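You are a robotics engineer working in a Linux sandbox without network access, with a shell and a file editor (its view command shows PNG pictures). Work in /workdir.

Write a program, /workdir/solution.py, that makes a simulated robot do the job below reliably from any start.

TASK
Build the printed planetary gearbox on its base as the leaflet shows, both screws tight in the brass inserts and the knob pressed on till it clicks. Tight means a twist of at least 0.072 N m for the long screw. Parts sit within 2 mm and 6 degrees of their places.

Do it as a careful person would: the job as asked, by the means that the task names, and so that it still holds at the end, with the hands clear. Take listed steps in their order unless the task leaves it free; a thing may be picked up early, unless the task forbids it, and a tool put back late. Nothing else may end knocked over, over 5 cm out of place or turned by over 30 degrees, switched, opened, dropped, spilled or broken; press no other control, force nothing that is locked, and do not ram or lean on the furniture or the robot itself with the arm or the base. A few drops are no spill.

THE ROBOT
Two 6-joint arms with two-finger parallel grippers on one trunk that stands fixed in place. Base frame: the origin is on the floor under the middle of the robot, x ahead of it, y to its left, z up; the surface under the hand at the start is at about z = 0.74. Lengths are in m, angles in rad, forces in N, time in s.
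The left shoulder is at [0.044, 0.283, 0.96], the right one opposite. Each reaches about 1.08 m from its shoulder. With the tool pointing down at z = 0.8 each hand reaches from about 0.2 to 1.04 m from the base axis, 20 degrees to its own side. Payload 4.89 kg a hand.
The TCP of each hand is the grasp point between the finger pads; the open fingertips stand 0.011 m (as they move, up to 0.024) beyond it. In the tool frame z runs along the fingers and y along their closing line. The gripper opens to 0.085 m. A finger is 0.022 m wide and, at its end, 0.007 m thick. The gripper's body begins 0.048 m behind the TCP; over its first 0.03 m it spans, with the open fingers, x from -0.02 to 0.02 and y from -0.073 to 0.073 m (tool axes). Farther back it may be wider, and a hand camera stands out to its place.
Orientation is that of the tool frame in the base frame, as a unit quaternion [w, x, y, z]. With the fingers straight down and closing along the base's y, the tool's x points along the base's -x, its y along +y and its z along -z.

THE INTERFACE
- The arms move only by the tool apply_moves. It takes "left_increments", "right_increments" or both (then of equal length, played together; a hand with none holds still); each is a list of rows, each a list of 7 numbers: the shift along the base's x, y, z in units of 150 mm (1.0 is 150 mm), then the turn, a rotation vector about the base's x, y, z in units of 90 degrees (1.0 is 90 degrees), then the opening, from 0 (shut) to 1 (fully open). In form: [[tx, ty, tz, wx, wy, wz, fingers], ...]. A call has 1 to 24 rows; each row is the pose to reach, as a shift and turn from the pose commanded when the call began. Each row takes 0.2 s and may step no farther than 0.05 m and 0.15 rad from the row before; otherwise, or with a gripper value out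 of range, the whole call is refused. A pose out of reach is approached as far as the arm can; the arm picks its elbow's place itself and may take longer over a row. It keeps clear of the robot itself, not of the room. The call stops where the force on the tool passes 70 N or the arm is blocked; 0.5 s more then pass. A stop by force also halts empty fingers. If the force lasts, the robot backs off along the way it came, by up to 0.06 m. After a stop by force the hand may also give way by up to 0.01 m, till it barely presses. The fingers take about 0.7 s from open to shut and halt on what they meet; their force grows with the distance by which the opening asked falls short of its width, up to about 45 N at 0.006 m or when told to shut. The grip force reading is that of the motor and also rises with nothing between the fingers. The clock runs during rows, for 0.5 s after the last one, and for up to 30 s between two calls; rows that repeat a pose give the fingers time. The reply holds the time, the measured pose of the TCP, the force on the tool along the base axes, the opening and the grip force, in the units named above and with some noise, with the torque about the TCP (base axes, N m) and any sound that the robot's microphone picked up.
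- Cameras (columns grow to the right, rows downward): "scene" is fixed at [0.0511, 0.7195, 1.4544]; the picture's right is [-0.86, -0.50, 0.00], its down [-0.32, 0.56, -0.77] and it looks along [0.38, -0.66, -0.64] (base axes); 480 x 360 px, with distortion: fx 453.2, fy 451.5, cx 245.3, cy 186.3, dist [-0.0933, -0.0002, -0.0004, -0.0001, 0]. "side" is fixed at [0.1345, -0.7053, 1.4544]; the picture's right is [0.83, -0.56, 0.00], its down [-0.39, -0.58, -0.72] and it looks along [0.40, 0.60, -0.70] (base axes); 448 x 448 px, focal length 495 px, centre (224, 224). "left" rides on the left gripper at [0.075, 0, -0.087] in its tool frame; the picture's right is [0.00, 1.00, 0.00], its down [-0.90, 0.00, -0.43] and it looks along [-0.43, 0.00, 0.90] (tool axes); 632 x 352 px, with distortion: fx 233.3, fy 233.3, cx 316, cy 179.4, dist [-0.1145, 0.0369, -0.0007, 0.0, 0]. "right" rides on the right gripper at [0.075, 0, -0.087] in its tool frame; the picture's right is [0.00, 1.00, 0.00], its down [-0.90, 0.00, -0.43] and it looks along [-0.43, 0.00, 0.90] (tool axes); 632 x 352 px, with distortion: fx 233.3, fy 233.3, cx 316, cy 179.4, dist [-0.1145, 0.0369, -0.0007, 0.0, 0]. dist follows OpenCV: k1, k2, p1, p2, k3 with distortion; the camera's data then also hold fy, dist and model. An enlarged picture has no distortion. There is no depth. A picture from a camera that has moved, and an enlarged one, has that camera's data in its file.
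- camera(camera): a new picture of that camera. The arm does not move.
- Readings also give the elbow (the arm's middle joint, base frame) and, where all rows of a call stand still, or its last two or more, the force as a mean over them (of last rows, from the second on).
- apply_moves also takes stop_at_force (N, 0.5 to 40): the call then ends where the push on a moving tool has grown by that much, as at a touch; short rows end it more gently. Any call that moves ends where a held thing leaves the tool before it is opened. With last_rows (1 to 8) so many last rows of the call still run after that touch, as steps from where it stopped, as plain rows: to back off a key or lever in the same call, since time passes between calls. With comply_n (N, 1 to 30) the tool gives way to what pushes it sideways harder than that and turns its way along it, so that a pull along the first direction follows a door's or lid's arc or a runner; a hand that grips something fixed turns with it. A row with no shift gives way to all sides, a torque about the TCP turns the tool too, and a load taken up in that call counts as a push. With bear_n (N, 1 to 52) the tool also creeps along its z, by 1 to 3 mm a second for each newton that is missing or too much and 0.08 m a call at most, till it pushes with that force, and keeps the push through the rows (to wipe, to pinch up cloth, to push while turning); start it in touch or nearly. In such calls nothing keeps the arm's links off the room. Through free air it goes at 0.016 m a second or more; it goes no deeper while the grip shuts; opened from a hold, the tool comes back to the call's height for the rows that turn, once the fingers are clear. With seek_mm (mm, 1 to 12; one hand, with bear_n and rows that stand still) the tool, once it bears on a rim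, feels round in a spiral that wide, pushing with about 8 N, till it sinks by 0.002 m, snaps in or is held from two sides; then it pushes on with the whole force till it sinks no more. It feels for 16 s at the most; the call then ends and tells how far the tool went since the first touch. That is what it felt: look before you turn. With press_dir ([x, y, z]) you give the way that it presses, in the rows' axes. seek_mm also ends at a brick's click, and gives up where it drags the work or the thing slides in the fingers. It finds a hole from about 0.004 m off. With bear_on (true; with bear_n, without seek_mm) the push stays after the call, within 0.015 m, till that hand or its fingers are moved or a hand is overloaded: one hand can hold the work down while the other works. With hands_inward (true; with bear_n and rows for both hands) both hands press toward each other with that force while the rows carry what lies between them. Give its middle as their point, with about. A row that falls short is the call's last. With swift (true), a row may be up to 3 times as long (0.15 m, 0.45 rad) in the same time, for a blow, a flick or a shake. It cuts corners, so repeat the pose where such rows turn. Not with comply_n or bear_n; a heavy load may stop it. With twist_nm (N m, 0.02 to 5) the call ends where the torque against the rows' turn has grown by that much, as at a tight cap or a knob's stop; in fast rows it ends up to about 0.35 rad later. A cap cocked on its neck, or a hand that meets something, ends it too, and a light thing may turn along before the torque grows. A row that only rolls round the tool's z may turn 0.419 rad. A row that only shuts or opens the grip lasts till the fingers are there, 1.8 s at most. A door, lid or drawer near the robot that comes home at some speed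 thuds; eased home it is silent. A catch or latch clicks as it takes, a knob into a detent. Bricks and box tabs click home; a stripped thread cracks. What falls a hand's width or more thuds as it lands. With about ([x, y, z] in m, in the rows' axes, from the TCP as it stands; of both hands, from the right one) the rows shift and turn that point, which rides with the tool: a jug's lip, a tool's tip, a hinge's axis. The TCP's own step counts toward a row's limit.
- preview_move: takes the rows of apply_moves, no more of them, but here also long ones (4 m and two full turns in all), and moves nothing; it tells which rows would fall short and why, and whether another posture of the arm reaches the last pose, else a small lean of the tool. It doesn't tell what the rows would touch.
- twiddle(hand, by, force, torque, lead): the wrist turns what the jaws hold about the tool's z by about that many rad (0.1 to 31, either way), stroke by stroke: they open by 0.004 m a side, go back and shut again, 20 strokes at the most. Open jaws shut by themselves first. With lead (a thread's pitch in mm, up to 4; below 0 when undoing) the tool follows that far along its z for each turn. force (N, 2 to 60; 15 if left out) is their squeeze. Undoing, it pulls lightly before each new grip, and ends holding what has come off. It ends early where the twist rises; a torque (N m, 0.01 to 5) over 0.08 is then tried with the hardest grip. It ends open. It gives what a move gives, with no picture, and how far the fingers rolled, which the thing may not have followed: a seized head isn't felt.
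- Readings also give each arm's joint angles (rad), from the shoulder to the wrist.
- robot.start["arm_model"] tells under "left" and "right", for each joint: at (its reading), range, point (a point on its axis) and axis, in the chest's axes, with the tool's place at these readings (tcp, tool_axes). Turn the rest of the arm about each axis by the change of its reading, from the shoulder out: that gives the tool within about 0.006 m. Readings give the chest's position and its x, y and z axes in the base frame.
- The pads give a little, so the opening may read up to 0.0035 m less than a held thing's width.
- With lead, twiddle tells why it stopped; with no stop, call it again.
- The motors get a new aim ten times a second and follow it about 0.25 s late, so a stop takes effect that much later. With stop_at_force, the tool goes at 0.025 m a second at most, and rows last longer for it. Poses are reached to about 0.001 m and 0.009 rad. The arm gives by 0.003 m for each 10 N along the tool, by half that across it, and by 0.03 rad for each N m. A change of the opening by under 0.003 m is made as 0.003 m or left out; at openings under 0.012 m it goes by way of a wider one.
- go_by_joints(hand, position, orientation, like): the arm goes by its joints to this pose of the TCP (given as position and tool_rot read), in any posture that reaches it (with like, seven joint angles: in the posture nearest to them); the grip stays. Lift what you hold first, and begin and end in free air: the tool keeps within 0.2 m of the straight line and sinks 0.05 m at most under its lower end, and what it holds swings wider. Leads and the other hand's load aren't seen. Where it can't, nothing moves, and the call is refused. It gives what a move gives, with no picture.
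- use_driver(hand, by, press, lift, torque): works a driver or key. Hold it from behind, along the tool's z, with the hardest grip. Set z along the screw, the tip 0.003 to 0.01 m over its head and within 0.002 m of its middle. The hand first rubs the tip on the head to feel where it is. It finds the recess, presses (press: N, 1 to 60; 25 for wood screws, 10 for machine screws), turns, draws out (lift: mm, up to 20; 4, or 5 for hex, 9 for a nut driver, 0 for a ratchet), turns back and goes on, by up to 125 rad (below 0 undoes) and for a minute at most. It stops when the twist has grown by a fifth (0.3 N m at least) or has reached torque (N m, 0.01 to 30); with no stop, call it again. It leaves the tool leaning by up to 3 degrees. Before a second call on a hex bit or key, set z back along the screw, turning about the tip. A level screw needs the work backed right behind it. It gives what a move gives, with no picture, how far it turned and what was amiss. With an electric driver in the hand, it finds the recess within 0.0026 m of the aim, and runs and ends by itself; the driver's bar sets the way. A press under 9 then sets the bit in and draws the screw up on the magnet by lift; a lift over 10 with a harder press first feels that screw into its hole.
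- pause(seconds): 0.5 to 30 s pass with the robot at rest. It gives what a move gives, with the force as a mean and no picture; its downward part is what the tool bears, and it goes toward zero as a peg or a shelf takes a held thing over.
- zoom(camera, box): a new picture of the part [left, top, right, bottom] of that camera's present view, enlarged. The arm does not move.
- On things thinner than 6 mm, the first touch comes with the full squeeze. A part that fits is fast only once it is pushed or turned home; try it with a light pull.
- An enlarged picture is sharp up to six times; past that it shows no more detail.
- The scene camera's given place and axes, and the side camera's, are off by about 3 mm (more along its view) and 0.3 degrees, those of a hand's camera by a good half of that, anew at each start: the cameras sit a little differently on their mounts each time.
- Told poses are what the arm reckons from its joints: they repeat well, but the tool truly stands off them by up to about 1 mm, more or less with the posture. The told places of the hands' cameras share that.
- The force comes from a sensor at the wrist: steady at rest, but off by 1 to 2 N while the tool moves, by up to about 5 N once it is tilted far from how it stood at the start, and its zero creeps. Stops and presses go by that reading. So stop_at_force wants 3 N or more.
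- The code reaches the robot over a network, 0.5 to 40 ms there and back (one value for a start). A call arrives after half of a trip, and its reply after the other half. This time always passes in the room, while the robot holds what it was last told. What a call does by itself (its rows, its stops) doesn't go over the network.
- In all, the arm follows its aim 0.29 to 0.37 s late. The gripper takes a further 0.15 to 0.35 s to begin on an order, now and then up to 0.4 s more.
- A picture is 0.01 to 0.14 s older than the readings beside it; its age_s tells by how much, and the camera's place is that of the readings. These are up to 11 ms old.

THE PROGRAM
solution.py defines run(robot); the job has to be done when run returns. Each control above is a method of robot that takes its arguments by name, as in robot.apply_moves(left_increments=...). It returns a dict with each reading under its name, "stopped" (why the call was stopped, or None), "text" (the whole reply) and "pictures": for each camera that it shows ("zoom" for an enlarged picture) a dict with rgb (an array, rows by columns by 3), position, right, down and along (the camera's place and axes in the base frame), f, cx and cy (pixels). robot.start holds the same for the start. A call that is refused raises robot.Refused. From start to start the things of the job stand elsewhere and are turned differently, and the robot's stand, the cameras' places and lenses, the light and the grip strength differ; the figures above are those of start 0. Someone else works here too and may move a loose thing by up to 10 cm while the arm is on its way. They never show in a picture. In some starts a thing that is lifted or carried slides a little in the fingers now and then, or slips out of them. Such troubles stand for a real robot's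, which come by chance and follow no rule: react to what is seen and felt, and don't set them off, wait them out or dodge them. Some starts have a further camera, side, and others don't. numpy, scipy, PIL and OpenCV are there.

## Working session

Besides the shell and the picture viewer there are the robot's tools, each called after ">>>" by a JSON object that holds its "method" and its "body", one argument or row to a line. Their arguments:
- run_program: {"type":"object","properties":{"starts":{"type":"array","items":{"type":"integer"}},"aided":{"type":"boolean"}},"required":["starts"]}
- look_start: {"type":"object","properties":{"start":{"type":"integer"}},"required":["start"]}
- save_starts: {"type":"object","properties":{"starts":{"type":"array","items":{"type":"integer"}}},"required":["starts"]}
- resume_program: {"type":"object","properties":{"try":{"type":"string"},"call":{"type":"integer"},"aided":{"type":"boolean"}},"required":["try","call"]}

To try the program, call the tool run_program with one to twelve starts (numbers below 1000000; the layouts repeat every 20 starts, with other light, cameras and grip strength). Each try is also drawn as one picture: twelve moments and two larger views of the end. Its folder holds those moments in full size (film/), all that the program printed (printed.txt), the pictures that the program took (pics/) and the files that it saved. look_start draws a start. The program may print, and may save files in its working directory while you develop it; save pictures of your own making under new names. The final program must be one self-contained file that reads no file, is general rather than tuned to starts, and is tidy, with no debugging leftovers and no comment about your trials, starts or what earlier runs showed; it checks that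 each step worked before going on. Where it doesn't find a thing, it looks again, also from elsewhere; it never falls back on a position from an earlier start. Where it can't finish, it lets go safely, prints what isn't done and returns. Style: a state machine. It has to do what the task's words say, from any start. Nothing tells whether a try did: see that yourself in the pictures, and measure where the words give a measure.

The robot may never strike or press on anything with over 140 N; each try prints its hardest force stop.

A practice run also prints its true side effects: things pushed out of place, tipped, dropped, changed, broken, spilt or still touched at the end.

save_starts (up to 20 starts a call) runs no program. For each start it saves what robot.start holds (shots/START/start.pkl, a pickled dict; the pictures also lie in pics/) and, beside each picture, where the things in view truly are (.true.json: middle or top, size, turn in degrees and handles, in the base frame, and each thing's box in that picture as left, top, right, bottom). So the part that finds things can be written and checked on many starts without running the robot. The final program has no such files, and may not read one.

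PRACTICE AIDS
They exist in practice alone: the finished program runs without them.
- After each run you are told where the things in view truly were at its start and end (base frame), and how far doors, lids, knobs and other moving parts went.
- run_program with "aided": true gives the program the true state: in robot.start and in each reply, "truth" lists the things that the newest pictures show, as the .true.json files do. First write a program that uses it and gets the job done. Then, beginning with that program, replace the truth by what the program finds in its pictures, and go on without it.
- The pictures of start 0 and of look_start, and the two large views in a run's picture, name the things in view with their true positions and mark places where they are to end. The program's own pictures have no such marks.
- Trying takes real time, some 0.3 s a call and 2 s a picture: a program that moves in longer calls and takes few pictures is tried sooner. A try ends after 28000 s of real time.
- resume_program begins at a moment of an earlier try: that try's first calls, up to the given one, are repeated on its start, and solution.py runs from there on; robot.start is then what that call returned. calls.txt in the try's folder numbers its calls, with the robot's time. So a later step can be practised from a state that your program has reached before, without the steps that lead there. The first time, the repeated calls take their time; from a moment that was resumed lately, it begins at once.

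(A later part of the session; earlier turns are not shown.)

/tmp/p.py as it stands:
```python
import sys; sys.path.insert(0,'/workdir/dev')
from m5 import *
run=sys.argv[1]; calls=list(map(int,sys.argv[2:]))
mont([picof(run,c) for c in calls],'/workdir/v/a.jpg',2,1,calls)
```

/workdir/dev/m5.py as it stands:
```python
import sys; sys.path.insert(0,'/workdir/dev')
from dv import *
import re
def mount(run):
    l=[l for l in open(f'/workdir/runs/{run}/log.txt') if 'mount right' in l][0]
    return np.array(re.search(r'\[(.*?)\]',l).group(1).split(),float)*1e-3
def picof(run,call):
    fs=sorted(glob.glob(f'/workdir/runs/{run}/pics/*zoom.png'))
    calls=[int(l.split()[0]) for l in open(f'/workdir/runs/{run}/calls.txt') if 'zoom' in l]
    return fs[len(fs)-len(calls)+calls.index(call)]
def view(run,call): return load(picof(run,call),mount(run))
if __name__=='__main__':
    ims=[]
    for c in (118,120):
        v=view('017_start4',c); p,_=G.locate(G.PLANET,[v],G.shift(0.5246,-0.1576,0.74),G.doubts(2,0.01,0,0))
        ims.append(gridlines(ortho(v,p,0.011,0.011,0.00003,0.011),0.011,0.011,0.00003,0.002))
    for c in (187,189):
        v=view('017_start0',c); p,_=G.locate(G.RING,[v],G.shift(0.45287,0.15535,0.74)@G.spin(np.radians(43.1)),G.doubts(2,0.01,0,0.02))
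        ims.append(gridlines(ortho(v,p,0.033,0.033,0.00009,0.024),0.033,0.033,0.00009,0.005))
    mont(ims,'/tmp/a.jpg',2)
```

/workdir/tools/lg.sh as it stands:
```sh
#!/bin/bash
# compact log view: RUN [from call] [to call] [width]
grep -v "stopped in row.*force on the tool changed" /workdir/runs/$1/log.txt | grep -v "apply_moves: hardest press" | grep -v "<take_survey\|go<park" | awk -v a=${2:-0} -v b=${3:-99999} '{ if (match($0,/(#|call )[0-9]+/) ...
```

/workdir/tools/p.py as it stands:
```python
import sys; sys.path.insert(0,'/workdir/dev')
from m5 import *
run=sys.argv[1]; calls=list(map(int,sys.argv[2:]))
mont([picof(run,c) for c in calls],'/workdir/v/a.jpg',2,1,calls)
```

```bash
cd /workdir && tools/lg.sh 022_start44 545 660 300
```

```text
 #545 apply_moves: stops so far: 2, the hardest at 70 N | stopped in row 5 (left hand): the held thing left the tool; the commanded pose is now the measured one
 go<travel #545 r [440.10 -62.30 1060.10] yaw 89.8 tilt 1.3 err -1.0 -0.1 0.3 F 0.3 -1.3 -1.9 w 44.1 STOP
DRV: it slipped out of the fingers
== recover [DRV] call 545 t=1085
 #546 apply_moves: heard: thud | stops so far: 2, the hardest at 70 N
 set_fingers<recover #546 r [440.10 -62.30 1059.90] yaw 89.8 tilt 1.3 err 0.0 0.0 -0.2 F 0.2 -1.4 0.3 w 54.0 
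 #547 apply_moves: stops so far: 2, the hardest at 70 N | stopped in row 5 (left hand): the held thing left the tool; the commanded pose is now the measured one
 go<recover #547 r [440.20 -61.70 1099.70] yaw 89.8 tilt 1.3 err -0.0 -0.3 -0.4 F -0.5 0.0 0.5 w 54.0 STOP
 #548 apply_moves: stops so far: 2, the hardest at 70 N | stopped in row 4 (left hand): the held thing left the tool; the commanded pose is now the measured one
 go<stop_steadying #548 l [373.30 -98.50 783.00] yaw -15.5 tilt 34.4 err 31.2 -7.8 -84.6 F 2.1 0.3 0.1 w 74.3 STOP
 #549 apply_moves: stops so far: 2, the hardest at 70 N
 #550 apply_moves: stops so far: 2, the hardest at 70 N
== choose [DRV] call 550 t=1098
== search [DRV] call 550 t=1098
 #551 apply_moves: stops so far: 2, the hardest at 70 N
 #553 apply_moves: stops so far: 2, the hardest at 70 N
 #555 apply_moves: stops so far: 2, the hardest at 70 N
 inspect #556 [459.32 -71.57 742.86] yaw 82.5 tilt 1.0 share 0.31 moved 19.38 -9.97 -18.14
 #557 apply_moves: stops so far: 2, the hardest at 70 N
 go<rise #557 r [446.40 -69.80 1119.50] yaw -51.4 tilt 0.2 err 0.2 -0.4 -0.5 F -0.8 -1.2 1.4 w 85.3 
 #558 apply_moves: stops so far: 2, the hardest at 70 N
 #560 apply_moves: stops so far: 2, the hardest at 70 N
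 #562 apply_moves: stops so far: 2, the hardest at 70 N
 #564 apply_moves: stops so far: 2, the hardest at 70 N
 #566 apply_moves: stops so far: 2, the hardest at 70 N
 #568 apply_moves: stops so far: 2, the hardest at 70 N
 #570 apply_moves: stops so far: 2, the hardest at 70 N
 #572 apply_moves: stops so far: 2, the hardest at 70 N
 #574 apply_moves: stops so far: 2, the hardest at 70 N
 #576 apply_moves: stops so far: 2, the hardest at 70 N
 #578 apply_moves: stops so far: 2, the hardest at 70 N
 inspect #579 [350.36 48.81 761.66] yaw -9.4 tilt 90.2 share 0.43 moved -99.15 36.31 0.66
 #580 apply_moves: stops so far: 2, the hardest at 70 N
 #582 apply_moves: stops so far: 2, the hardest at 70 N
 #584 apply_moves: stops so far: 2, the hardest at 70 N
 inspect #585 [364.21 -111.76 742.23] yaw 76.1 tilt 83.5 share 0.39 moved -32.79 -133.26 -18.77
 #586 apply_moves: stops so far: 2, the hardest at 70 N
 #588 apply_moves: stops so far: 2, the hardest at 70 N
 #590 apply_moves: stops so far: 2, the hardest at 70 N
 inspect #591 [445.61 -150.30 744.32] yaw 161.8 tilt 82.7 share 0.33 moved -48.89 -125.30 -16.68
 #592 apply_moves: stops so far: 2, the hardest at 70 N
 #594 apply_moves: stops so far: 2, the hardest at 70 N
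 #596 apply_moves: stops so far: 2, the hardest at 70 N
 inspect #597 [468.24 -64.05 748.46] yaw -105.7 tilt 85.3 share 0.35 moved 11.24 119.95 -12.54
 #598 apply_moves: stops so far: 2, the hardest at 70 N
 #600 apply_moves: stops so far: 2, the hardest at 70 N
 #602 apply_moves: stops so far: 2, the hardest at 70 N
 inspect #603 [314.63 -0.70 737.64] yaw 98.7 tilt 78.4 share 0.39 moved 3.13 -88.20 -23.36
 #604 apply_moves: stops so far: 2, the hardest at 70 N
 #606 apply_moves: stops so far: 2, the hardest at 70 N
 #608 apply_moves: stops so far: 2, the hardest at 70 N
 inspect #609 [437.09 -26.22 746.92] yaw 161.2 tilt 79.7 share 0.19 moved -49.91 -109.22 -14.08
 #610 apply_moves: stops so far: 2, the hardest at 70 N
 #612 apply_moves: stops so far: 2, the hardest at 70 N
 #614 apply_moves: stops so far: 2, the hardest at 70 N
 inspect #615 [431.01 -89.37 737.36] yaw 89.4 tilt 3.2 share 0.40 moved 17.77 20.05 -23.64
== choose [DRV] call 615 t=1314
 plan right [544.85 16.55 776.64] yaw -9.4 tilt 4.2 part [350.36 48.81 761.66] yaw -9.4 tilt 90.2
== pick [DRV] call 615 t=1314
 #616 apply_moves: stops so far: 2, the hardest at 70 N
 #618 apply_moves: stops so far: 2, the hardest at 70 N
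 measure_part #619 [356.01 45.91 755.27] yaw -19.4 tilt 88.4 share 0.13 moved 5.66 -2.89 -6.38
DRV: it is not where it was
== recover [DRV] call 619 t=1333
 #620 apply_moves: stops so far: 2, the hardest at 70 N
 go<recover #620 r [553.60 14.20 891.10] yaw -9.5 tilt 4.1 err 0.4 -1.0 -0.2 F -0.2 -1.0 1.2 w 54.0 
== choose [DRV] call 620 t=1335
== search [DRV] call 620 t=1335
 #621 apply_moves: stops so far: 2, the hardest at 70 N
 #623 apply_moves: stops so far: 2, the hardest at 70 N
 #625 apply_moves: stops so far: 2, the hardest at 70 N
 inspect #626 [561.72 39.40 753.66] yaw -147.3 tilt 78.9 share 0.35 moved 99.89 9.08 -7.34
 #627 apply_moves: stops so far: 2, the hardest at 70 N
 go<rise #627 r [468.20 22.20 1119.70] yaw -51.2 tilt 0.2 err 0.1 -0.3 -0.3 F -0.9 -1.9 1.4 w 85.3 
 #628 apply_moves: stops so far: 2, the hardest at 70 N
 #630 apply_moves: stops so far: 2, the hardest at 70 N
 #632 apply_moves: stops so far: 2, the hardest at 70 N
 #634 apply_moves: stops so far: 2, the hardest at 70 N
 #636 apply_moves: stops so far: 2, the hardest at 70 N
 #638 apply_moves: stops so far: 2, the hardest at 70 N
 #640 apply_moves: stops so far: 2, the hardest at 70 N
 #642 apply_moves: stops so far: 2, the hardest at 70 N
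 #644 apply_moves: stops so far: 2, the hardest at 70 N
 #646 apply_moves: stops so far: 2, the hardest at 70 N
 #648 apply_moves: stops so far: 2, the hardest at 70 N
 inspect #649 [313.20 44.13 765.12] yaw -88.7 tilt 89.7 share 0.31 moved -17.10 142.95 4.12
 #650 apply_moves: stops so far: 2, the hardest at 70 N
 #652 apply_moves: stops so far: 2, the hardest at 70 N
 #654 apply_moves: stops so far: 2, the hardest at 70 N
 inspect #655 [491.52 8.79 767.85] yaw -122.6 tilt 90.4 share 0.22 moved 78.29 118.21 6.85
== choose [DRV] call 655 t=1434
DRV: no hand reaches it
== recover [DRV] call 655 t=1434
 #656 apply_moves: stops so far: 2, the hardest at 70 N
 go<recover #656 r [419.70 -117.50 900.00] yaw -51.7 tilt 0.1 err 0.2 -0.2 0.0 F -0.3 -1.2 0.9 w 85.3 
== choose [DRV] call 656 t=1449
DRV: no hand reaches it
== recover [DRV] call 656 t=1449
 #657 apply_moves: stops so far: 2, the hardest at 70 N
 go<recover #657 r [419.50 -117.70 939.70] yaw -51.7 tilt 0.1 err 0.0 -0.4 -0.3 F -0.8 -1.1 1.0 w 85.3 
== choose [DRV] call 657 t=1451
DRV: no hand reaches it
== give_up [DRV] call 657 t=1451
== finish [DRV] call 657 t=1451
 #658 apply_moves: stops so far: 2, the hardest at 70 N
== report [DRV] call 658 t=1457
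Not done: DRV; the knob
END index 18 calls 658 
```

```bash
cd /workdir && sed -i 's/grep -v "apply_moves: hardest press"/grep -v "apply_moves: hardest press\\|apply_moves: stops so far: [0-9, a-zN]*$"/; s/s\/| hardest press.\*\/\//s\/| hardest press[^|]*\/\/; s\/stops so far[^|]*\/\//' tools/lg.sh; tools/lg.sh 022_start44 395 425 200; echo ...;  tools/lg.sh 022_start44 485 545 250
```

```text
 go<insert #395 r [412.00 -111.80 851.40] yaw 14.4 tilt 0.7 err 0.6 0.1 6.6 F 0.3 -0.4 2.0 w 22.1 STOP
 wiggle<insert #396 r [412.00 -111.90 851.20] yaw 14.4 tilt 0.7 err 0.6 -0.0 0.8 F -0.3 -0.7 3.6 w 22.1 
 go<insert #397 r [412.00 -111.90 851.10] yaw 14.4 tilt 0.7 err 0.6 -0.0 6.3 F 0.0 0.0 1.3 w 22.1 STOP
== release [the bearing in the cover] call 397 t=740
 set_fingers<let_go #398 r [412.00 -111.90 851.10] yaw 14.4 tilt 0.7 err 0.6 -0.0 0.0 F 0.0 -0.3 0.7 w 26.9 
 go<rise #399 r [411.70 -112.00 880.80] yaw 14.4 tilt 0.7 err 0.3 -0.1 -0.3 F -0.1 -0.6 0.6 w 27.3 
== press [the bearing in the cover] call 399 t=743
 go<press #400 r [412.00 -112.10 861.20] yaw 14.4 tilt 0.1 err 1.0 -0.2 -0.2 F 0.3 -0.3 0.8 w 12.0 
 go<press #401 r [412.30 -112.10 856.30] yaw 14.4 tilt 0.2 err 1.3 -0.2 7.9 F -0.1 -0.5 1.8 w 12.0 STOP
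 bear<press #402 r [412.30 -111.90 855.80] yaw 14.4 tilt 0.3 err 1.3 -0.0 -0.5 F -2.9 -2.8 13.1 w 12.4 
 go<press #403 r [410.60 -112.10 882.10] yaw 14.4 tilt 0.3 err -0.4 -0.2 -1.3 F 0.1 -1.1 0.1 w 12.0 
== check [the bearing in the cover] call 403 t=751
 go<rise #404 r [410.30 -112.00 911.80] yaw 14.4 tilt 0.3 err -0.7 -0.1 -1.6 F -0.2 -0.9 0.4 w 12.0 
 check #405 [411.11 -111.76 825.12] yaw -0.4 tilt 0.9 share 0.62 moved 0.06 0.09 3.21
 check #407 [411.34 -111.71 824.90] yaw -0.4 tilt 2.2 share 0.68 moved 0.29 0.14 2.99
 check #409 [411.85 -111.52 825.15] yaw -0.4 tilt 6.1 share 0.97 moved 0.80 0.34 3.24
the bearing in the cover: it does not sit in its place
== recover [the bearing in the cover] call 409 t=760
 set_fingers<recover #410 r [411.30 -112.00 913.90] yaw -45.8 tilt 0.3 err 0.3 -0.1 -0.0 F -0.2 -0.9 0.2 w 30.0 
 go<recover #411 r [411.20 -111.70 954.00] yaw -45.8 tilt 0.3 err 0.2 0.2 0.1 F -0.2 -0.8 0.1 w 30.0 
== choose [the bearing in the cover] call 411 t=764
== search [the bearing in the cover] call 411 t=764
 inspect #417 [412.13 -111.50 824.89] yaw -2.2 tilt 7.3 share 0.82 moved 1.08 0.36 -12.11
== choose [the bearing in the cover] call 417 t=775
 plan right [407.76 -113.17 850.88] yaw 21.0 tilt 0.1 part [412.13 -111.50 824.89] yaw -2.2 tilt 7.3
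== pick [the bearing in the cover] call 417 t=775
 measure_part #421 [412.11 -111.50 825.07] yaw -2.2 tilt 7.5 share 0.85 moved -0.01 0.00 0.18
 go<pick #422 r [407.30 -113.40 860.80] yaw 22.4 tilt 7.6 err -0.6 -0.2 0.8 F 1.1 -0.7 0.1 w 30.4 
 settle<pick #423 r [408.40 -112.80 859.60] yaw 22.4 tilt 7.6 err 0.2 0.3 0.1 F 0.1 -1.0 -0.3 w 30.4 
 settle<pick #424 r [408.30 -112.90 860.00] yaw 22.4 tilt 7.6 err 0.5 0.4 0.3 F 0.1 -0.9 -0.1 w 30.4 
 go<pick #425 r [408.70 -112.70 851.20] yaw 22.4 tilt 7.6 err -0.2 0.2 0.3 F -0.0 -0.9 0.5 w 30.4 
...
 settle<insert #485 r [440.30 -95.30 911.50] yaw 30.3 tilt 0.2 err 0.0 -0.4 -0.0 F -0.0 -0.9 1.2 w 8.8 
 go<insert #487 r [440.50 -95.60 851.50] yaw 30.3 tilt 0.2 err 0.2 -0.7 5.2 F 0.4 -1.5 1.5 w 8.8 STOP
== release [screw 2] call 487 t=926
 set_fingers<let_go #488 r [440.60 -95.70 851.40] yaw 30.0 tilt 0.6 err 0.3 -0.8 -0.1 F -0.1 -1.1 1.2 w 14.1 
 go<rise #489 r [440.20 -95.90 882.10] yaw 30.0 tilt 0.6 err -0.1 -1.0 0.6 F -0.5 -0.9 0.9 w 14.1 
== check [screw 2] call 489 t=929
 go<rise #490 r [440.30 -95.00 911.60] yaw 30.0 tilt 0.6 err 0.0 -0.1 0.1 F -0.6 -0.7 0.6 w 14.1 
 check #491 [440.28 -95.10 769.80] yaw -75.3 tilt 0.1 share 0.69 moved -0.12 0.08 0.81
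== choose [DRV] call 491 t=931
 plan right [455.28 -428.45 942.83] yaw 62.9 tilt 0.0 part [455.28 -428.45 740.46] yaw 62.9 tilt 0.0
== pick [DRV] call 491 t=931
 measure_part #495 [456.36 -428.57 740.68] yaw 65.2 tilt 0.2 share 0.71 moved 1.08 -0.12 0.23
 go<pick #496 r [455.60 -428.60 993.40] yaw 65.3 tilt 0.1 err -0.4 -0.4 0.3 F 0.1 -1.1 0.9 w 54.0 
 settle<pick #497 r [455.60 -428.50 993.10] yaw 65.3 tilt 0.0 err -0.6 -0.5 0.3 F -0.3 -0.7 0.7 w 54.0 
 go<pick #498 r [456.20 -428.60 943.50] yaw 65.3 tilt 0.0 err -0.0 -0.6 0.4 F 0.5 -1.1 0.9 w 54.0 
 set_fingers<pick #499 r [456.20 -428.60 943.60] yaw 65.3 tilt 0.0 err -0.0 -0.6 0.5 F 0.5 -1.1 1.0 w 42.4 
 go<rise #500 r [455.80 -428.70 1018.10] yaw 65.3 tilt 0.0 err -0.4 -0.7 0.0 F 0.2 -0.7 -2.4 w 42.4 
 measure_grasp #502 [456.54 -429.24 815.29] yaw 64.5 tilt 0.2 share 0.50 moved 0.64 -0.75 0.11
 measure_grasp #502 [453.43 -434.92 821.23] yaw 65.1 tilt 0.1 share 0.33 moved 0.45 -0.06 0.05
 measure_grasp #502 [454.74 -432.65 812.65] yaw 64.7 tilt 2.0 share 0.31 moved 0.93 0.38 0.31
 measure_grasp #502 [458.47 -423.36 815.76] yaw 64.6 tilt 1.6 share 0.60 moved -0.76 -2.14 -0.58
== carry [DRV] call 502 t=949
== steady [DRV] call 502 t=949
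 measure_stack #505 [413.14 -109.93 739.95] yaw 74.3 tilt 0.0 share 0.70 moved 0.38 1.02 -0.04
 go<steady #506 l [429.00 -53.60 784.40] yaw -105.8 tilt 34.4 err 0.1 0.1 0.0 F 0.4 1.1 0.1 w 44.1 
 go<steady #507 l [429.20 -53.80 774.10] yaw -105.7 tilt 34.5 err 0.3 -0.1 4.7 F 0.5 0.8 1.3 w 44.1 STOP
 bear<steady #508 l [429.70 -53.90 773.70] yaw -105.9 tilt 35.1 err 0.8 -0.2 -0.4 F -1.2 1.3 19.6 w 45.1 
== drive [DRV] call 508 t=967
 measure_grasp #511 [383.71 -94.02 856.81] yaw 89.2 tilt 0.1 share 0.56 moved 0.17 -0.25 -0.36
 measure_grasp #511 [384.44 -98.84 861.14] yaw 89.9 tilt 0.1 share 0.38 moved 0.87 -0.17 -0.17
 measure_grasp #511 [384.25 -105.67 859.68] yaw 89.3 tilt 2.2 share 0.37 moved 0.68 0.04 0.24
 measure_grasp #511 [383.79 -106.01 853.80] yaw 91.7 tilt 4.3 share 0.23 moved 0.24 0.85 0.07
 measure_stack #512 [413.24 -110.29 739.94] yaw 74.3 tilt 0.0 share 0.66 moved 0.10 -0.36 -0.01
 drive #513 [384.90 -126.21 768.95] yaw -83.2 tilt 0.0 share 0.69 moved -0.58 -0.37 0.01
 go<drive #514 r [384.30 -127.30 1037.20] yaw 90.2 tilt 1.6 err -0.7 -0.7 0.5 F 0.4 -0.8 -2.1 w 42.4 
 settle<drive #515 r [385.00 -126.50 1036.40] yaw 90.2 tilt 1.6 err -0.8 -0.5 -0.0 F 0.2 -0.9 -2.3 w 42.4 
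 #516 use_driver: turned: 0.0 | stopped: the bit has left its recess
 go<rise #517 r [367.60 -131.30 977.60] yaw 90.0 tilt 2.8 err 0.0 -0.4 -0.1 F -0.4 -1.2 -2.5 w 42.4 
== carry [DRV] call 517 t=1007
== drive [DRV] call 517 t=1007
 measure_grasp #520 [441.49 -64.40 856.21] yaw 89.0 tilt 0.7 share 0.06 moved 0.02 -1.62 -0.20
 measure_grasp #520 [441.66 -45.55 850.08] yaw 89.1 tilt 6.5 share 0.14 moved 0.18 -0.47 0.15
 measure_grasp #520 [441.20 -69.87 840.59] yaw 89.3 tilt 0.6 share 0.15 moved -0.28 -1.60 0.01
 measure_grasp #520 [441.33 -48.26 838.75] yaw 89.1 tilt 4.4 share 0.19 moved -0.14 0.10 -0.27
DRV: it is not clear how it sits in the fingers
== recover [DRV] call 520 t=1010
 go<rise #521 r [441.10 -62.20 1059.20] yaw 90.0 tilt 1.8 err -0.0 0.9 -0.7 F -0.4 -1.4 -2.3 w 42.4 
 #522 apply_moves: stopped in row 4 (left hand): the held thing left the tool; the commanded pose is now the measured one
 go<stop_steadying #522 l [429.80 -49.20 792.50] yaw -105.8 tilt 34.5 err -9.4 -28.4 -80.3 F 0.6 1.4 0.1 w 42.0 STOP
 #523 apply_moves: | stopped in row 8 (right hand): the force on the tool passed its limit at 70 N (the readings are from after the stop); the commanded pose is now the measured one
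== carry [DRV] call 523 t=1015
== steady [DRV] call 523 t=1015
DRV: the hand did not get to its place
== recover [DRV] call 525 t=1022
 go<rise #526 r [441.90 -64.40 1078.20] yaw 89.8 tilt 2.4 err 0.8 -1.3 18.3 F 0.2 -1.1 -1.8 w 44.3 
 go<stop_steadying #527 l [317.00 -76.70 947.70] yaw -14.2 tilt 33.8 err -0.3 -0.3 -0.1 F 1.9 0.5 0.1 w 73.9 
== carry [DRV] call 529 t=1034
== steady [DRV] call 529 t=1034
 #530 apply_moves: | stopped in row 23 (left hand): the force on the tool passed its limit at 70 N (the readings are from after the stop); the commanded pose is now the measured one
 go<travel #530 l [436.40 -24.90 1116.80] yaw -105.0 tilt 34.8 err -0.3 2.0 241.2 F 0.3 2.7 1.9 w 44.3 STOP
DRV: the hand did not get to its place
== recover [DRV] call 530 t=1040
 go<rise #531 r [440.00 -67.10 1075.70] yaw 89.8 tilt 2.0 err -1.9 -2.7 -2.5 F 0.8 -1.5 -4.1 w 44.3 
 go<stop_steadying #532 l [446.00 10.00 1215.00] yaw -104.2 tilt 35.0 err 0.0 2.0 -1.1 F 0.3 1.1 -0.4 w 44.1 
== carry [DRV] call 533 t=1050
== steady [DRV] call 533 t=1050
DRV: the hand did not get to its place
== recover [DRV] call 535 t=1055
 go<rise #536 r [440.10 -66.80 1076.50] yaw 89.8 tilt 2.0 err -1.8 -2.4 -1.7 F 0.2 -0.8 -1.9 w 44.3 
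 go<stop_steadying #537 l [378.30 44.30 1199.50] yaw 53.4 tilt 20.6 err 3.7 12.0 -54.9 F 0.5 0.3 1.0 w 44.1 
== carry [DRV] call 538 t=1063
== steady [DRV] call 538 t=1063
 measure_stack #541 [413.24 -109.42 739.90] yaw 74.4 tilt 0.0 share 0.62 moved -0.00 0.87 -0.04
 go<steady #542 l [376.20 -99.00 778.70] yaw -15.6 tilt 34.5 err -0.0 0.1 0.1 F 1.7 -0.0 0.2 w 73.9 
 go<steady #543 l [376.40 -99.20 768.40] yaw -15.6 tilt 34.5 err 0.2 -0.1 4.8 F 1.8 0.1 0.8 w 73.9 STOP
 bear<steady #544 l [375.30 -99.80 768.50] yaw -15.4 tilt 35.0 err -0.9 -0.7 0.1 F 1.4 1.9 17.6 w 73.3 
== drive [DRV] call 544 t=1082
 #545 apply_moves: | stopped in row 5 (left hand): the held thing left the tool; the commanded pose is now the measured one
 go<travel #545 r [440.10 -62.30 1060.10] yaw 89.8 tilt 1.3 err -1.0 -0.1 0.3 F 0.3 -1.3 -1.9 w 44.1 STOP
DRV: it slipped out of the fingers
== recover [DRV] call 545 t=1085
```

```bash
cd /workdir && sed -n 80,120p dev/exp19.py; grep -n -B3 -A6 "use_driver" runs/020_start20/log.txt | cut -c1-260
```

```text
    hand.look(carry(held,UP*0.04),0.08); hand.look(carry(held,UP*0.2),0.12); hand.look(B.fixtures[BLOCK].top,0.12)
    goal=shift(*place[:2,3],0.86)@spin(yaw_of(held))@inverse(B.grasp)
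    hand.go(shift(z=goal[2,3]-hand.aim[2,3]+0.02)@hand.aim,shift(z=0.02)@goal,goal,step=0.025)
    hand.look(screw.top,0.06)
    hand.go(shift(z=-0.09)@hand.aim,step=2.5*MM,stop_at_force=4)
    print('touch',show(hand.tool@B.grasp)); hand.go(shift(z=0.006)@hand.tool); hand.look(screw.top,0.06)
    for k in range(2):
        r=B.robot.use_driver(hand=hand.name,by=60,press=10,lift=4,torque=0.15); hand.read(r); hand.aim=hand.tool
        print(r['text']); hand.look(screw.top,0.06)
    hand.go(shift(z=0.05)@hand.aim); hand.look(screw.top,0.06)
    top=home@inverse(B.grasp)
    hand.go(shift(z=hand.aim[2,3]-top[2,3])@top,top,step=0.025)
    hand.go(shift(z=-0.08)@top,step=3*MM,stop_at_force=6); hand.set_fingers(0.06); B.grasp=None
    hand.go(shift(z=0.08)@hand.aim)
def screws(robot,second):
    S=G.STEPS; keep=[s for s in S if s.kind in (DOWEL,RING,COVER,SCREW,DRIVER)]
    def hook(B,state):
        take=G.Builder.take_stock
        def ts(self,survey): take(self,survey); S[:]=keep
        G.Builder.take_stock=ts
        def tighten(self):
            (strokes if self.step.spot==INSERTS[0] else second)(self); self.index+=1; return 'choose'
        G.Builder.tighten=tighten
    W.main(robot,hook=hook)
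def rings(robot):
    def core(B):
        B.measure_grasp(); B.measure_stack()
        top=B.last(OUTPUT_CARRIER,MIDDLE_CARRIER); shape=top.kind.shape
        for pin in range(3): shape=shape.plus(PLANET.shape,np.r_[PINS[pin],0]*MM+UP*(top.kind.height-11*MM))
        view=B.hand.look(top.top,0.07,[(B.part.kind.shape,B.hand.tool@B.grasp)])
        top.place,share=G.locate(top.kind,[view],top.place,doubts(2,0.1,0.002,0.5),2*MM,shape)
        print('    carrier offset',(top.place-B.base.place)[:2,3]*1e3,'yaw',np.degrees(yaw_of(inverse(B.base.place)@top.place)))
        return top
    old=G.Builder.insert
    def insert(B):
        if B.step.kind is not RING: return old(B)
        hand,step=B.hand,B.step; hover=hand.aim; gate=(23 if step.seat<0.04 else 20)*MM
        plan=[0.5,0.8,1.1,1.1,1.4,0]; k=0; failed=False
        for trial in range(11):
            top=core(B); B.goal=min(B.turns_at(step),key=lambda g:np.linalg.norm(g-B.goal))
            r=0 if failed else plan[k]; a=yaw_of(top.place)+k*2*np.pi/3+np.pi
```

```bash
cd /workdir && python tools/p.py 022_start44 501 502 510 511 512 513
```

```text
(no output)
```

View /workdir/v/a.jpg

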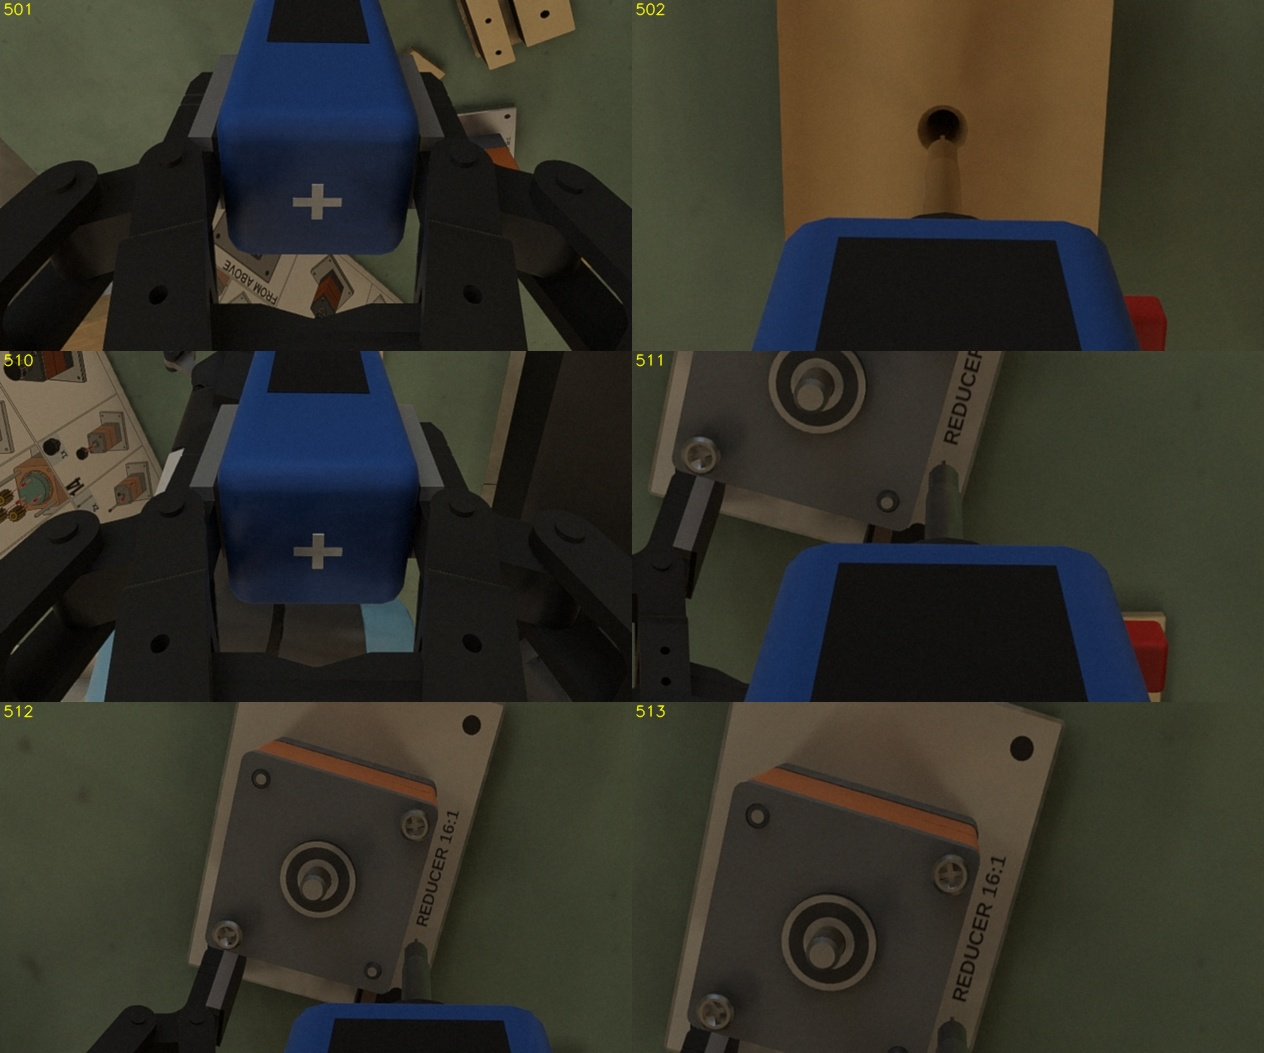

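```bash
cd /workdir && grep -l "use_driver" runs/0[12]*/log.txt; grep -n -B8 -A3 "use_driver\|^touch" runs/020_start0/log.txt runs/019_start0/log.txt runs/019_start20/log.txt| cut -c1-260 | head -70; tools/lg.sh 022_start42 595 640 220
```

```text
runs/020_start0/log.txt
runs/022_start44/log.txt
runs/022_start45/log.txt
runs/020_start0/log.txt-344-      go<pick              #391 r [ 526.80 -367.30  942.90] yaw   -1.6 tilt  0.1 err   0.3   0.2  -0.2 F   0.6  -0.6   0.9 w 53.6 
runs/020_start0/log.txt-345-      set_fingers<pick     #392 r [ 526.80 -367.30  943.00] yaw   -1.6 tilt  0.1 err   0.3   0.2  -0.1 F   0.7  -0.7   1.0 w 42.0 
runs/020_start0/log.txt-346-      go<pick              #393 r [ 526.80 -367.50  982.90] yaw   -1.6 tilt  0.1 err   0.3  -0.0  -0.2 F   0.7  -0.3  -2.9 w 42.0 
runs/020_start0/log.txt-347-      go<pick              #394 r [ 526.40 -367.40 1017.90] yaw   -1.6 tilt  0.1 err  -0.1   0.1  -0.2 F   0.1  -0.8  -2.4 w 42.0 
runs/020_start0/log.txt-348-    measure_grasp  #395 [ 528.34 -365.41  815.66] yaw   -1.5 tilt  0.8 share 0.77  moved  2.25  1.98  0.01
runs/020_start0/log.txt-349-      go                   #396 r [ 526.50 -367.40 1067.80] yaw   -1.6 tilt  0.1 err   0.0   0.1  -0.3 F   0.5  -0.6  -2.4 w 42.0 
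runs/020_start0/log.txt-350-      go                   #400 r [ 425.90   11.40 1062.30] yaw   -1.7 tilt  0.6 err   0.3   0.4   0.0 F   0.9   0.1  -2.0 w 42.0 
runs/020_start0/log.txt-351-      go                   #402 r [ 425.80   11.40 1029.40] yaw   -1.7 tilt  0.3 err   0.2   0.4  57.1 F   1.0  -0.3  -1.4 w 42.0 STOP
runs/020_start0/log.txt:352:touch [ 426.13   13.41  827.15] yaw   -1.6 tilt  0.5
runs/020_start0/log.txt-353-      go                   #403 r [ 425.80   11.50 1035.40] yaw   -1.7 tilt  0.5 err   0.0   0.1   0.0 F   1.1  -0.4  -2.5 w 42.0 
runs/020_start0/log.txt:354:      #405 use_driver: turned: 0.0 | stopped: the bit climbs out: the screw is home, or wants a harder push
runs/020_start0/log.txt-355-t: 692.4
runs/020_start0/log.txt-356-left_position: [0.35, 0.6806, 1.15]
runs/020_start0/log.txt-357-left_tool_rot: [0.0, 0.0, 1.0, 0.001]
--
runs/020_start0/log.txt-368-right_width: 0.042
runs/020_start0/log.txt-369-right_finger_force: 44.1
runs/020_start0/log.txt-370-right_joint angles: [0.62, 0.168, 0.0, 1.698, 1.873, 1.553, 0.627]
runs/020_start0/log.txt-371-right_elbow: [0.1139, -0.373, 1.3788]
runs/020_start0/log.txt-372-chest position: [0.0001, 0.0001, 0.9601]
runs/020_start0/log.txt-373-chest axes: [[1.0, 0.0, -0.0001], [0.0, 1.0, 0.0], [0.0001, 0.0, 1.0]]
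runs/020_start0/log.txt-374-turned: 0.0
runs/020_start0/log.txt-375-stopped: the bit climbs out: the screw is home, or wants a harder push
runs/020_start0/log.txt:376:      #407 use_driver: turned: 0.0 | stopped: the bit has left its recess
runs/020_start0/log.txt-377-t: 718.7
runs/020_start0/log.txt-378-left_position: [0.35, 0.6806, 1.15]
runs/020_start0/log.txt-379-left_tool_rot: [0.0, 0.001, 1.0, 0.001]
 go<insert #595 l [457.30 -39.40 902.20] yaw -6.2 tilt 2.5 err 0.2 -0.3 50.0 F 0.8 -1.4 0.4 w 8.7 STOP
screw 2: it does not go in
== recover [screw 2] call 595 t=1424
 go<rise #596 l [457.10 -39.50 912.20] yaw -6.2 tilt 2.6 err 0.0 -0.4 -0.6 F 0.2 -1.2 -0.4 w 8.7 
== carry [screw 2] call 596 t=1425
 measure_grasp #598 [468.92 -31.69 870.41] yaw -43.7 tilt 0.5 share 0.45 moved 0.12 0.94 0.10
 measure_grasp #598 [490.40 -19.62 869.91] yaw -43.6 tilt 21.1 share 0.42 moved 0.27 0.27 -0.32
 measure_grasp #598 [492.00 -18.52 871.11] yaw -43.7 tilt 23.2 share 0.44 moved -0.11 0.18 -0.06
 measure_grasp #598 [493.58 -17.72 872.71] yaw -43.6 tilt 25.3 share 0.53 moved -0.48 -0.20 0.52
 measure_stack #599 [432.69 -63.30 740.02] yaw 91.9 tilt 0.0 share 0.48 moved -0.20 -0.31 0.00
== insert [screw 2] call 599 t=1428
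 go<insert #600 l [463.80 -34.80 911.90] yaw 31.3 tilt 27.8 err 0.6 0.1 -0.1 F -1.3 -1.0 0.1 w 8.7 
 settle<insert #601 l [463.00 -35.00 912.10] yaw 31.3 tilt 27.7 err 0.2 -0.4 0.0 F -1.3 -1.5 0.4 w 8.7 
 settle<insert #602 l [462.70 -34.10 911.70] yaw 31.3 tilt 27.7 err -0.1 0.2 -0.3 F -1.0 -1.4 0.0 w 8.7 
 settle<insert #603 l [463.20 -34.90 911.80] yaw 31.3 tilt 27.7 err 0.1 -0.4 -0.4 F -1.1 -1.1 -0.1 w 8.7 
 go<insert #604 l [463.70 -34.60 903.50] yaw 31.3 tilt 27.8 err 0.6 -0.1 56.5 F -0.9 -1.2 0.6 w 8.7 STOP
 wiggle<insert #605 l [463.10 -34.70 902.80] yaw 31.3 tilt 27.7 err 0.0 -0.2 0.3 F -1.0 -0.9 0.1 w 8.7 
 go<insert #606 l [463.50 -34.50 902.10] yaw 31.3 tilt 27.7 err 0.4 0.0 55.1 F -1.1 -1.0 0.0 w 8.7 STOP
 wiggle<insert #607 l [463.00 -34.70 901.70] yaw 31.3 tilt 27.7 err -0.1 -0.2 0.6 F -0.6 -0.9 0.1 w 8.7 
 go<insert #608 l [463.80 -34.80 900.80] yaw 31.3 tilt 27.7 err 0.7 -0.3 53.8 F -1.3 -1.2 -0.4 w 8.7 STOP
 wiggle<insert #609 l [462.90 -34.40 899.80] yaw 31.3 tilt 27.7 err -0.2 0.1 0.0 F -1.1 -1.4 0.3 w 8.7 
 go<insert #611 l [463.10 -34.50 849.60] yaw 31.3 tilt 27.8 err 0.0 0.0 2.6 F -1.6 0.0 7.4 w 8.7 STOP
== release [screw 2] call 611 t=1466
 set_fingers<let_go #612 l [463.10 -34.50 849.70] yaw 31.3 tilt 27.8 err 0.0 0.0 0.1 F -0.9 -1.2 0.3 w 14.1 
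 go<rise #613 l [463.60 -34.60 879.30] yaw 31.3 tilt 27.8 err 0.5 -0.1 -0.3 F -1.2 -1.2 -0.4 w 14.1 
== check [screw 2] call 613 t=1469
 go<rise #614 l [463.50 -34.50 909.20] yaw 31.3 tilt 27.8 err 0.4 0.0 -0.4 F -0.7 -1.0 -0.4 w 14.1 
 check #615 [454.39 -38.45 769.13] yaw -43.1 tilt 0.2 share 0.27 moved -0.03 1.61 0.12
== choose [DRV] call 615 t=1470
 plan right [500.19 -393.12 942.04] yaw 96.5 tilt 0.0 part [500.19 -393.12 739.67] yaw 6.5 tilt 0.0
== pick [DRV] call 617 t=1477
 measure_part #621 [506.50 -389.81 740.19] yaw 17.7 tilt 0.2 share 0.13 moved 6.32 3.31 0.52
DRV: it is not where it was
== recover [DRV] call 621 t=1484
 go<recover #622 r [500.70 -392.50 1057.00] yaw 96.8 tilt 0.2 err 0.5 0.6 -0.0 F -0.4 -0.5 -0.3 w 54.0 
== choose [DRV] call 622 t=1487
== search [DRV] call 622 t=1487
 go<travel #623 r [574.60 -393.20 880.80] yaw 0.3 tilt 1.3 err -0.6 -0.1 20.8 F -1.0 -0.6 33.3 w 85.2 STOP
DRV: the hand did not get to its place
== recover [DRV] call 623 t=1492
 go<recover #624 r [574.70 -392.60 920.20] yaw 0.3 tilt 0.9 err -0.5 0.5 -0.6 F -0.1 -0.2 -0.4 w 85.2 
== choose [DRV] call 624 t=1494
== search [DRV] call 624 t=1494
DRV: the hand did not get to its place
== recover [DRV] call 625 t=1496
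 go<recover #626 r [574.40 -393.30 899.70] yaw 0.3 tilt 0.9 err -0.8 -0.2 -0.3 F -0.2 -0.3 -0.2 w 85.2 
== choose [DRV] call 626 t=1498
== search [DRV] call 626 t=1498
DRV: the hand did not get to its place
== recover [DRV] call 627 t=1500
 go<recover #628 r [574.30 -393.30 899.30] yaw 0.3 tilt 0.9 err -0.9 -0.2 -0.7 F 0.0 -0.4 -0.3 w 85.2 
== choose [DRV] call 628 t=1502
== search [DRV] call 628 t=1502
DRV: the hand did not get to its place
== recover [DRV] call 629 t=1504
 go<recover #630 r [574.50 -392.90 899.30] yaw 0.3 tilt 0.9 err -0.7 0.2 -0.7 F -0.1 -0.2 0.1 w 85.2 
== choose [DRV] call 630 t=1506
== search [DRV] call 630 t=1506
DRV: the hand did not get to its place
== recover [DRV] call 631 t=1508
 go<recover #632 r [574.70 -392.90 899.40] yaw 0.3 tilt 0.8 err -0.5 0.2 -0.6 F -0.1 -0.3 -0.2 w 85.2 
== choose [DRV] call 632 t=1510
== search [DRV] call 632 t=1510
DRV: the hand did not get to its place
== recover [DRV] call 633 t=1512
 go<recover #634 r [574.40 -393.40 898.90] yaw 0.3 tilt 0.9 err -0.8 -0.3 -1.1 F -0.1 -0.1 -0.2 w 85.2 
== choose [DRV] call 634 t=1514
== search [DRV] call 634 t=1514
DRV: the hand did not get to its place
== recover [DRV] call 635 t=1516
 go<recover #636 r [574.70 -392.70 899.20] yaw 0.3 tilt 0.9 err -0.5 0.4 -0.8 F -0.2 -0.4 -0.4 w 85.2 
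== choose [DRV] call 636 t=1518
== search [DRV] call 636 t=1518
DRV: the hand did not get to its place
== give_up [DRV] call 637 t=1520
== finish [DRV] call 637 t=1520
== report [DRV] call 638 t=1525
Not done: DRV; the knob
END index 18 calls 638 grep: runs/019_start0/log.txt: No such file or directory
grep: runs/019_start20/log.txt: No such file or directory
```

```bash
cd /workdir && tools/lg.sh 022_start42 0 75 170 | grep -v "measure_part\|plan " | head -90; grep -n "driver\|block" runs/022_start42/log.txt | head -3
```

```text
/workdir/runs/022_start42
== survey [the bearing in the base] call 0 t=0
 go<rise #1 r [531.50 -295.30 1119.90] yaw 0.0 tilt 0.1 err -0.4 -0.3 -0.1 F -0.1 -0.2 0.1 w 85.2 
 go<rise #3 r [531.40 -295.50 1119.90] yaw 0.0 tilt 0.1 err -0.5 -0.5 -0.1 F -0.1 -0.2 -0.0 w 85.2 
 calibrate #29 [433.71 -63.47 740.01] yaw 91.7 tilt 0.0 share 0.92 moved -0.01 0.00 0.01
 calibrate #42 [433.05 -63.11 739.99] yaw 91.6 tilt 0.0 share 0.94 moved 0.01 0.00 -0.01
 base [433.04 -63.11 740.00] yaw 91.6 tilt 0.0
 rack [385.95 -224.76 743.01] yaw -89.7 tilt 0.0
 block [501.46 -394.42 742.33] yaw 96.3 tilt 0.0
 board [389.65 104.27 741.29] yaw 83.7 tilt 0.0
 bearing [409.99 38.42 754.96] yaw -0.0 tilt 0.0
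 bearing [354.03 44.98 755.37] yaw 0.0 tilt 0.0
 output carrier [600.62 -47.24 742.38] yaw 56.0 tilt 0.0
 middle carrier [303.19 -45.91 742.85] yaw 59.4 tilt 0.0
 planet [495.76 260.21 743.21] yaw -0.0 tilt 0.0
 planet [506.25 210.88 741.76] yaw 0.0 tilt 0.0
 planet [351.12 -85.18 743.77] yaw -0.0 tilt 0.0
 planet [545.27 -31.53 743.22] yaw -0.0 tilt 0.0
 planet [283.96 2.80 743.42] yaw -0.0 tilt 0.0
 planet [388.13 112.58 747.59] yaw 0.0 tilt 0.0
 ring [305.18 259.44 740.74] yaw 56.8 tilt 0.0
 ring [544.51 36.66 741.94] yaw 86.2 tilt 0.0
 sun gear [434.16 -290.28 741.13] yaw 0.0 tilt 0.0
 cover [458.75 -226.22 752.69] yaw 1.7 tilt 0.0
 knob [568.90 -133.53 741.28] yaw -0.0 tilt 0.0
 driver [500.19 -393.12 739.67] yaw 6.5 tilt 0.0
 dowel [385.65 -172.26 749.01] yaw -89.7 tilt 0.0
 dowel [385.85 -207.26 749.01] yaw -89.7 tilt 0.0
 screw [386.04 -242.26 749.01] yaw -89.7 tilt 0.0
 screw [386.24 -277.26 749.01] yaw -89.7 tilt 0.0
 mount right [0.1416 -0.9375 1.4963 -1.7271 2.9321 1.9321 3.3361]
 mount left [-1.7307 0.6371 1.1344 -0.0717 0.3034 -0.07 2.8494]
== choose [the bearing in the base] call 42 t=102
== pick [the bearing in the base] call 42 t=102
 go<pick #47 l [353.70 46.70 788.50] yaw -15.1 tilt 0.2 err -0.3 -0.3 0.3 F 0.6 -0.2 -0.1 w 29.7 
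 go<pick #48 l [353.80 46.90 779.30] yaw -15.1 tilt 0.2 err -0.2 -0.1 0.3 F 0.2 -0.1 0.2 w 29.7 
 set_fingers<pick #49 l [353.80 46.90 779.20] yaw -15.1 tilt 0.2 err -0.2 -0.1 0.2 F 0.2 -0.1 0.3 w 21.6 
 #50 apply_moves: stopped in row 6 (left hand): the held thing left the tool; the commanded pose is now the measured one
 go<rise #50 l [354.10 47.30 814.00] yaw -15.1 tilt 0.1 err 0.1 0.3 -5.0 F 0.1 0.0 -0.4 w 18.3 STOP
the bearing in the base: it slipped out of the fingers
== recover [the bearing in the base] call 50 t=116
 set_fingers<recover #51 l [354.10 47.30 814.00] yaw -15.1 tilt 0.0 err 0.0 0.0 0.0 F 0.2 -0.2 -0.4 w 30.3 
 go<recover #52 l [353.60 47.60 854.00] yaw -15.1 tilt 0.0 err -0.4 0.3 0.0 F -0.1 0.1 -0.5 w 30.3 
== choose [the bearing in the base] call 52 t=120
== search [the bearing in the base] call 52 t=120
 inspect #61 [354.86 46.97 753.43] yaw 94.3 tilt 0.0 share 0.88 moved 0.50 -0.27 -4.57
== choose [the bearing in the base] call 61 t=140
== pick [the bearing in the base] call 61 t=140
 go<pick #66 r [410.30 39.50 788.00] yaw 14.5 tilt 0.2 err -0.2 -0.6 -0.3 F 0.6 0.2 -0.4 w 30.0 
 settle<pick #67 r [410.30 39.50 788.10] yaw 14.5 tilt 0.2 err -0.3 -1.0 -0.4 F -0.1 -0.2 -0.1 w 30.0 
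 settle<pick #68 r [410.00 40.70 788.00] yaw 14.5 tilt 0.2 err -0.7 -0.2 -0.6 F -0.1 -0.3 -0.1 w 30.0 
 settle<pick #69 r [410.60 39.70 788.30] yaw 14.5 tilt 0.2 err -0.5 -0.8 -0.5 F -0.1 -0.4 0.1 w 30.0 
 go<pick #70 r [411.00 40.20 778.40] yaw 14.5 tilt 0.2 err -0.1 -0.3 -0.7 F -0.0 -0.4 0.1 w 30.0 
 set_fingers<pick #71 r [410.90 40.20 778.50] yaw 15.1 tilt 0.2 err -0.2 -0.3 -0.6 F 0.0 -0.5 0.2 w 21.9 
 go<rise #72 r [410.90 39.70 818.80] yaw 15.1 tilt 0.2 err -0.2 -0.8 -0.3 F 0.0 -0.6 -0.4 w 21.9 
 measure_grasp #73 [409.91 39.81 793.48] yaw 0.0 tilt 0.0 share 0.97 moved -0.54 0.19 0.15
== carry [the bearing in the base] call 73 t=165
 measure_grasp #75 [453.99 -57.30 814.70] yaw 1.2 tilt 0.1 share 0.96 moved 0.23 0.00 0.03
19:    block [ 501.46 -394.42  742.33] yaw   96.3 tilt  0.0
36:    driver [ 500.19 -393.12  739.67] yaw    6.5 tilt  0.0
301:      #262 apply_moves: the right forearm leant on something, up to 81 N | hardest press of base, trunk or arm so far: 79 N | stops so far: 1 | stopped in row 13 (right hand): the arm was blocked (forearm on something outside); the commanded pose is now the measured one
```

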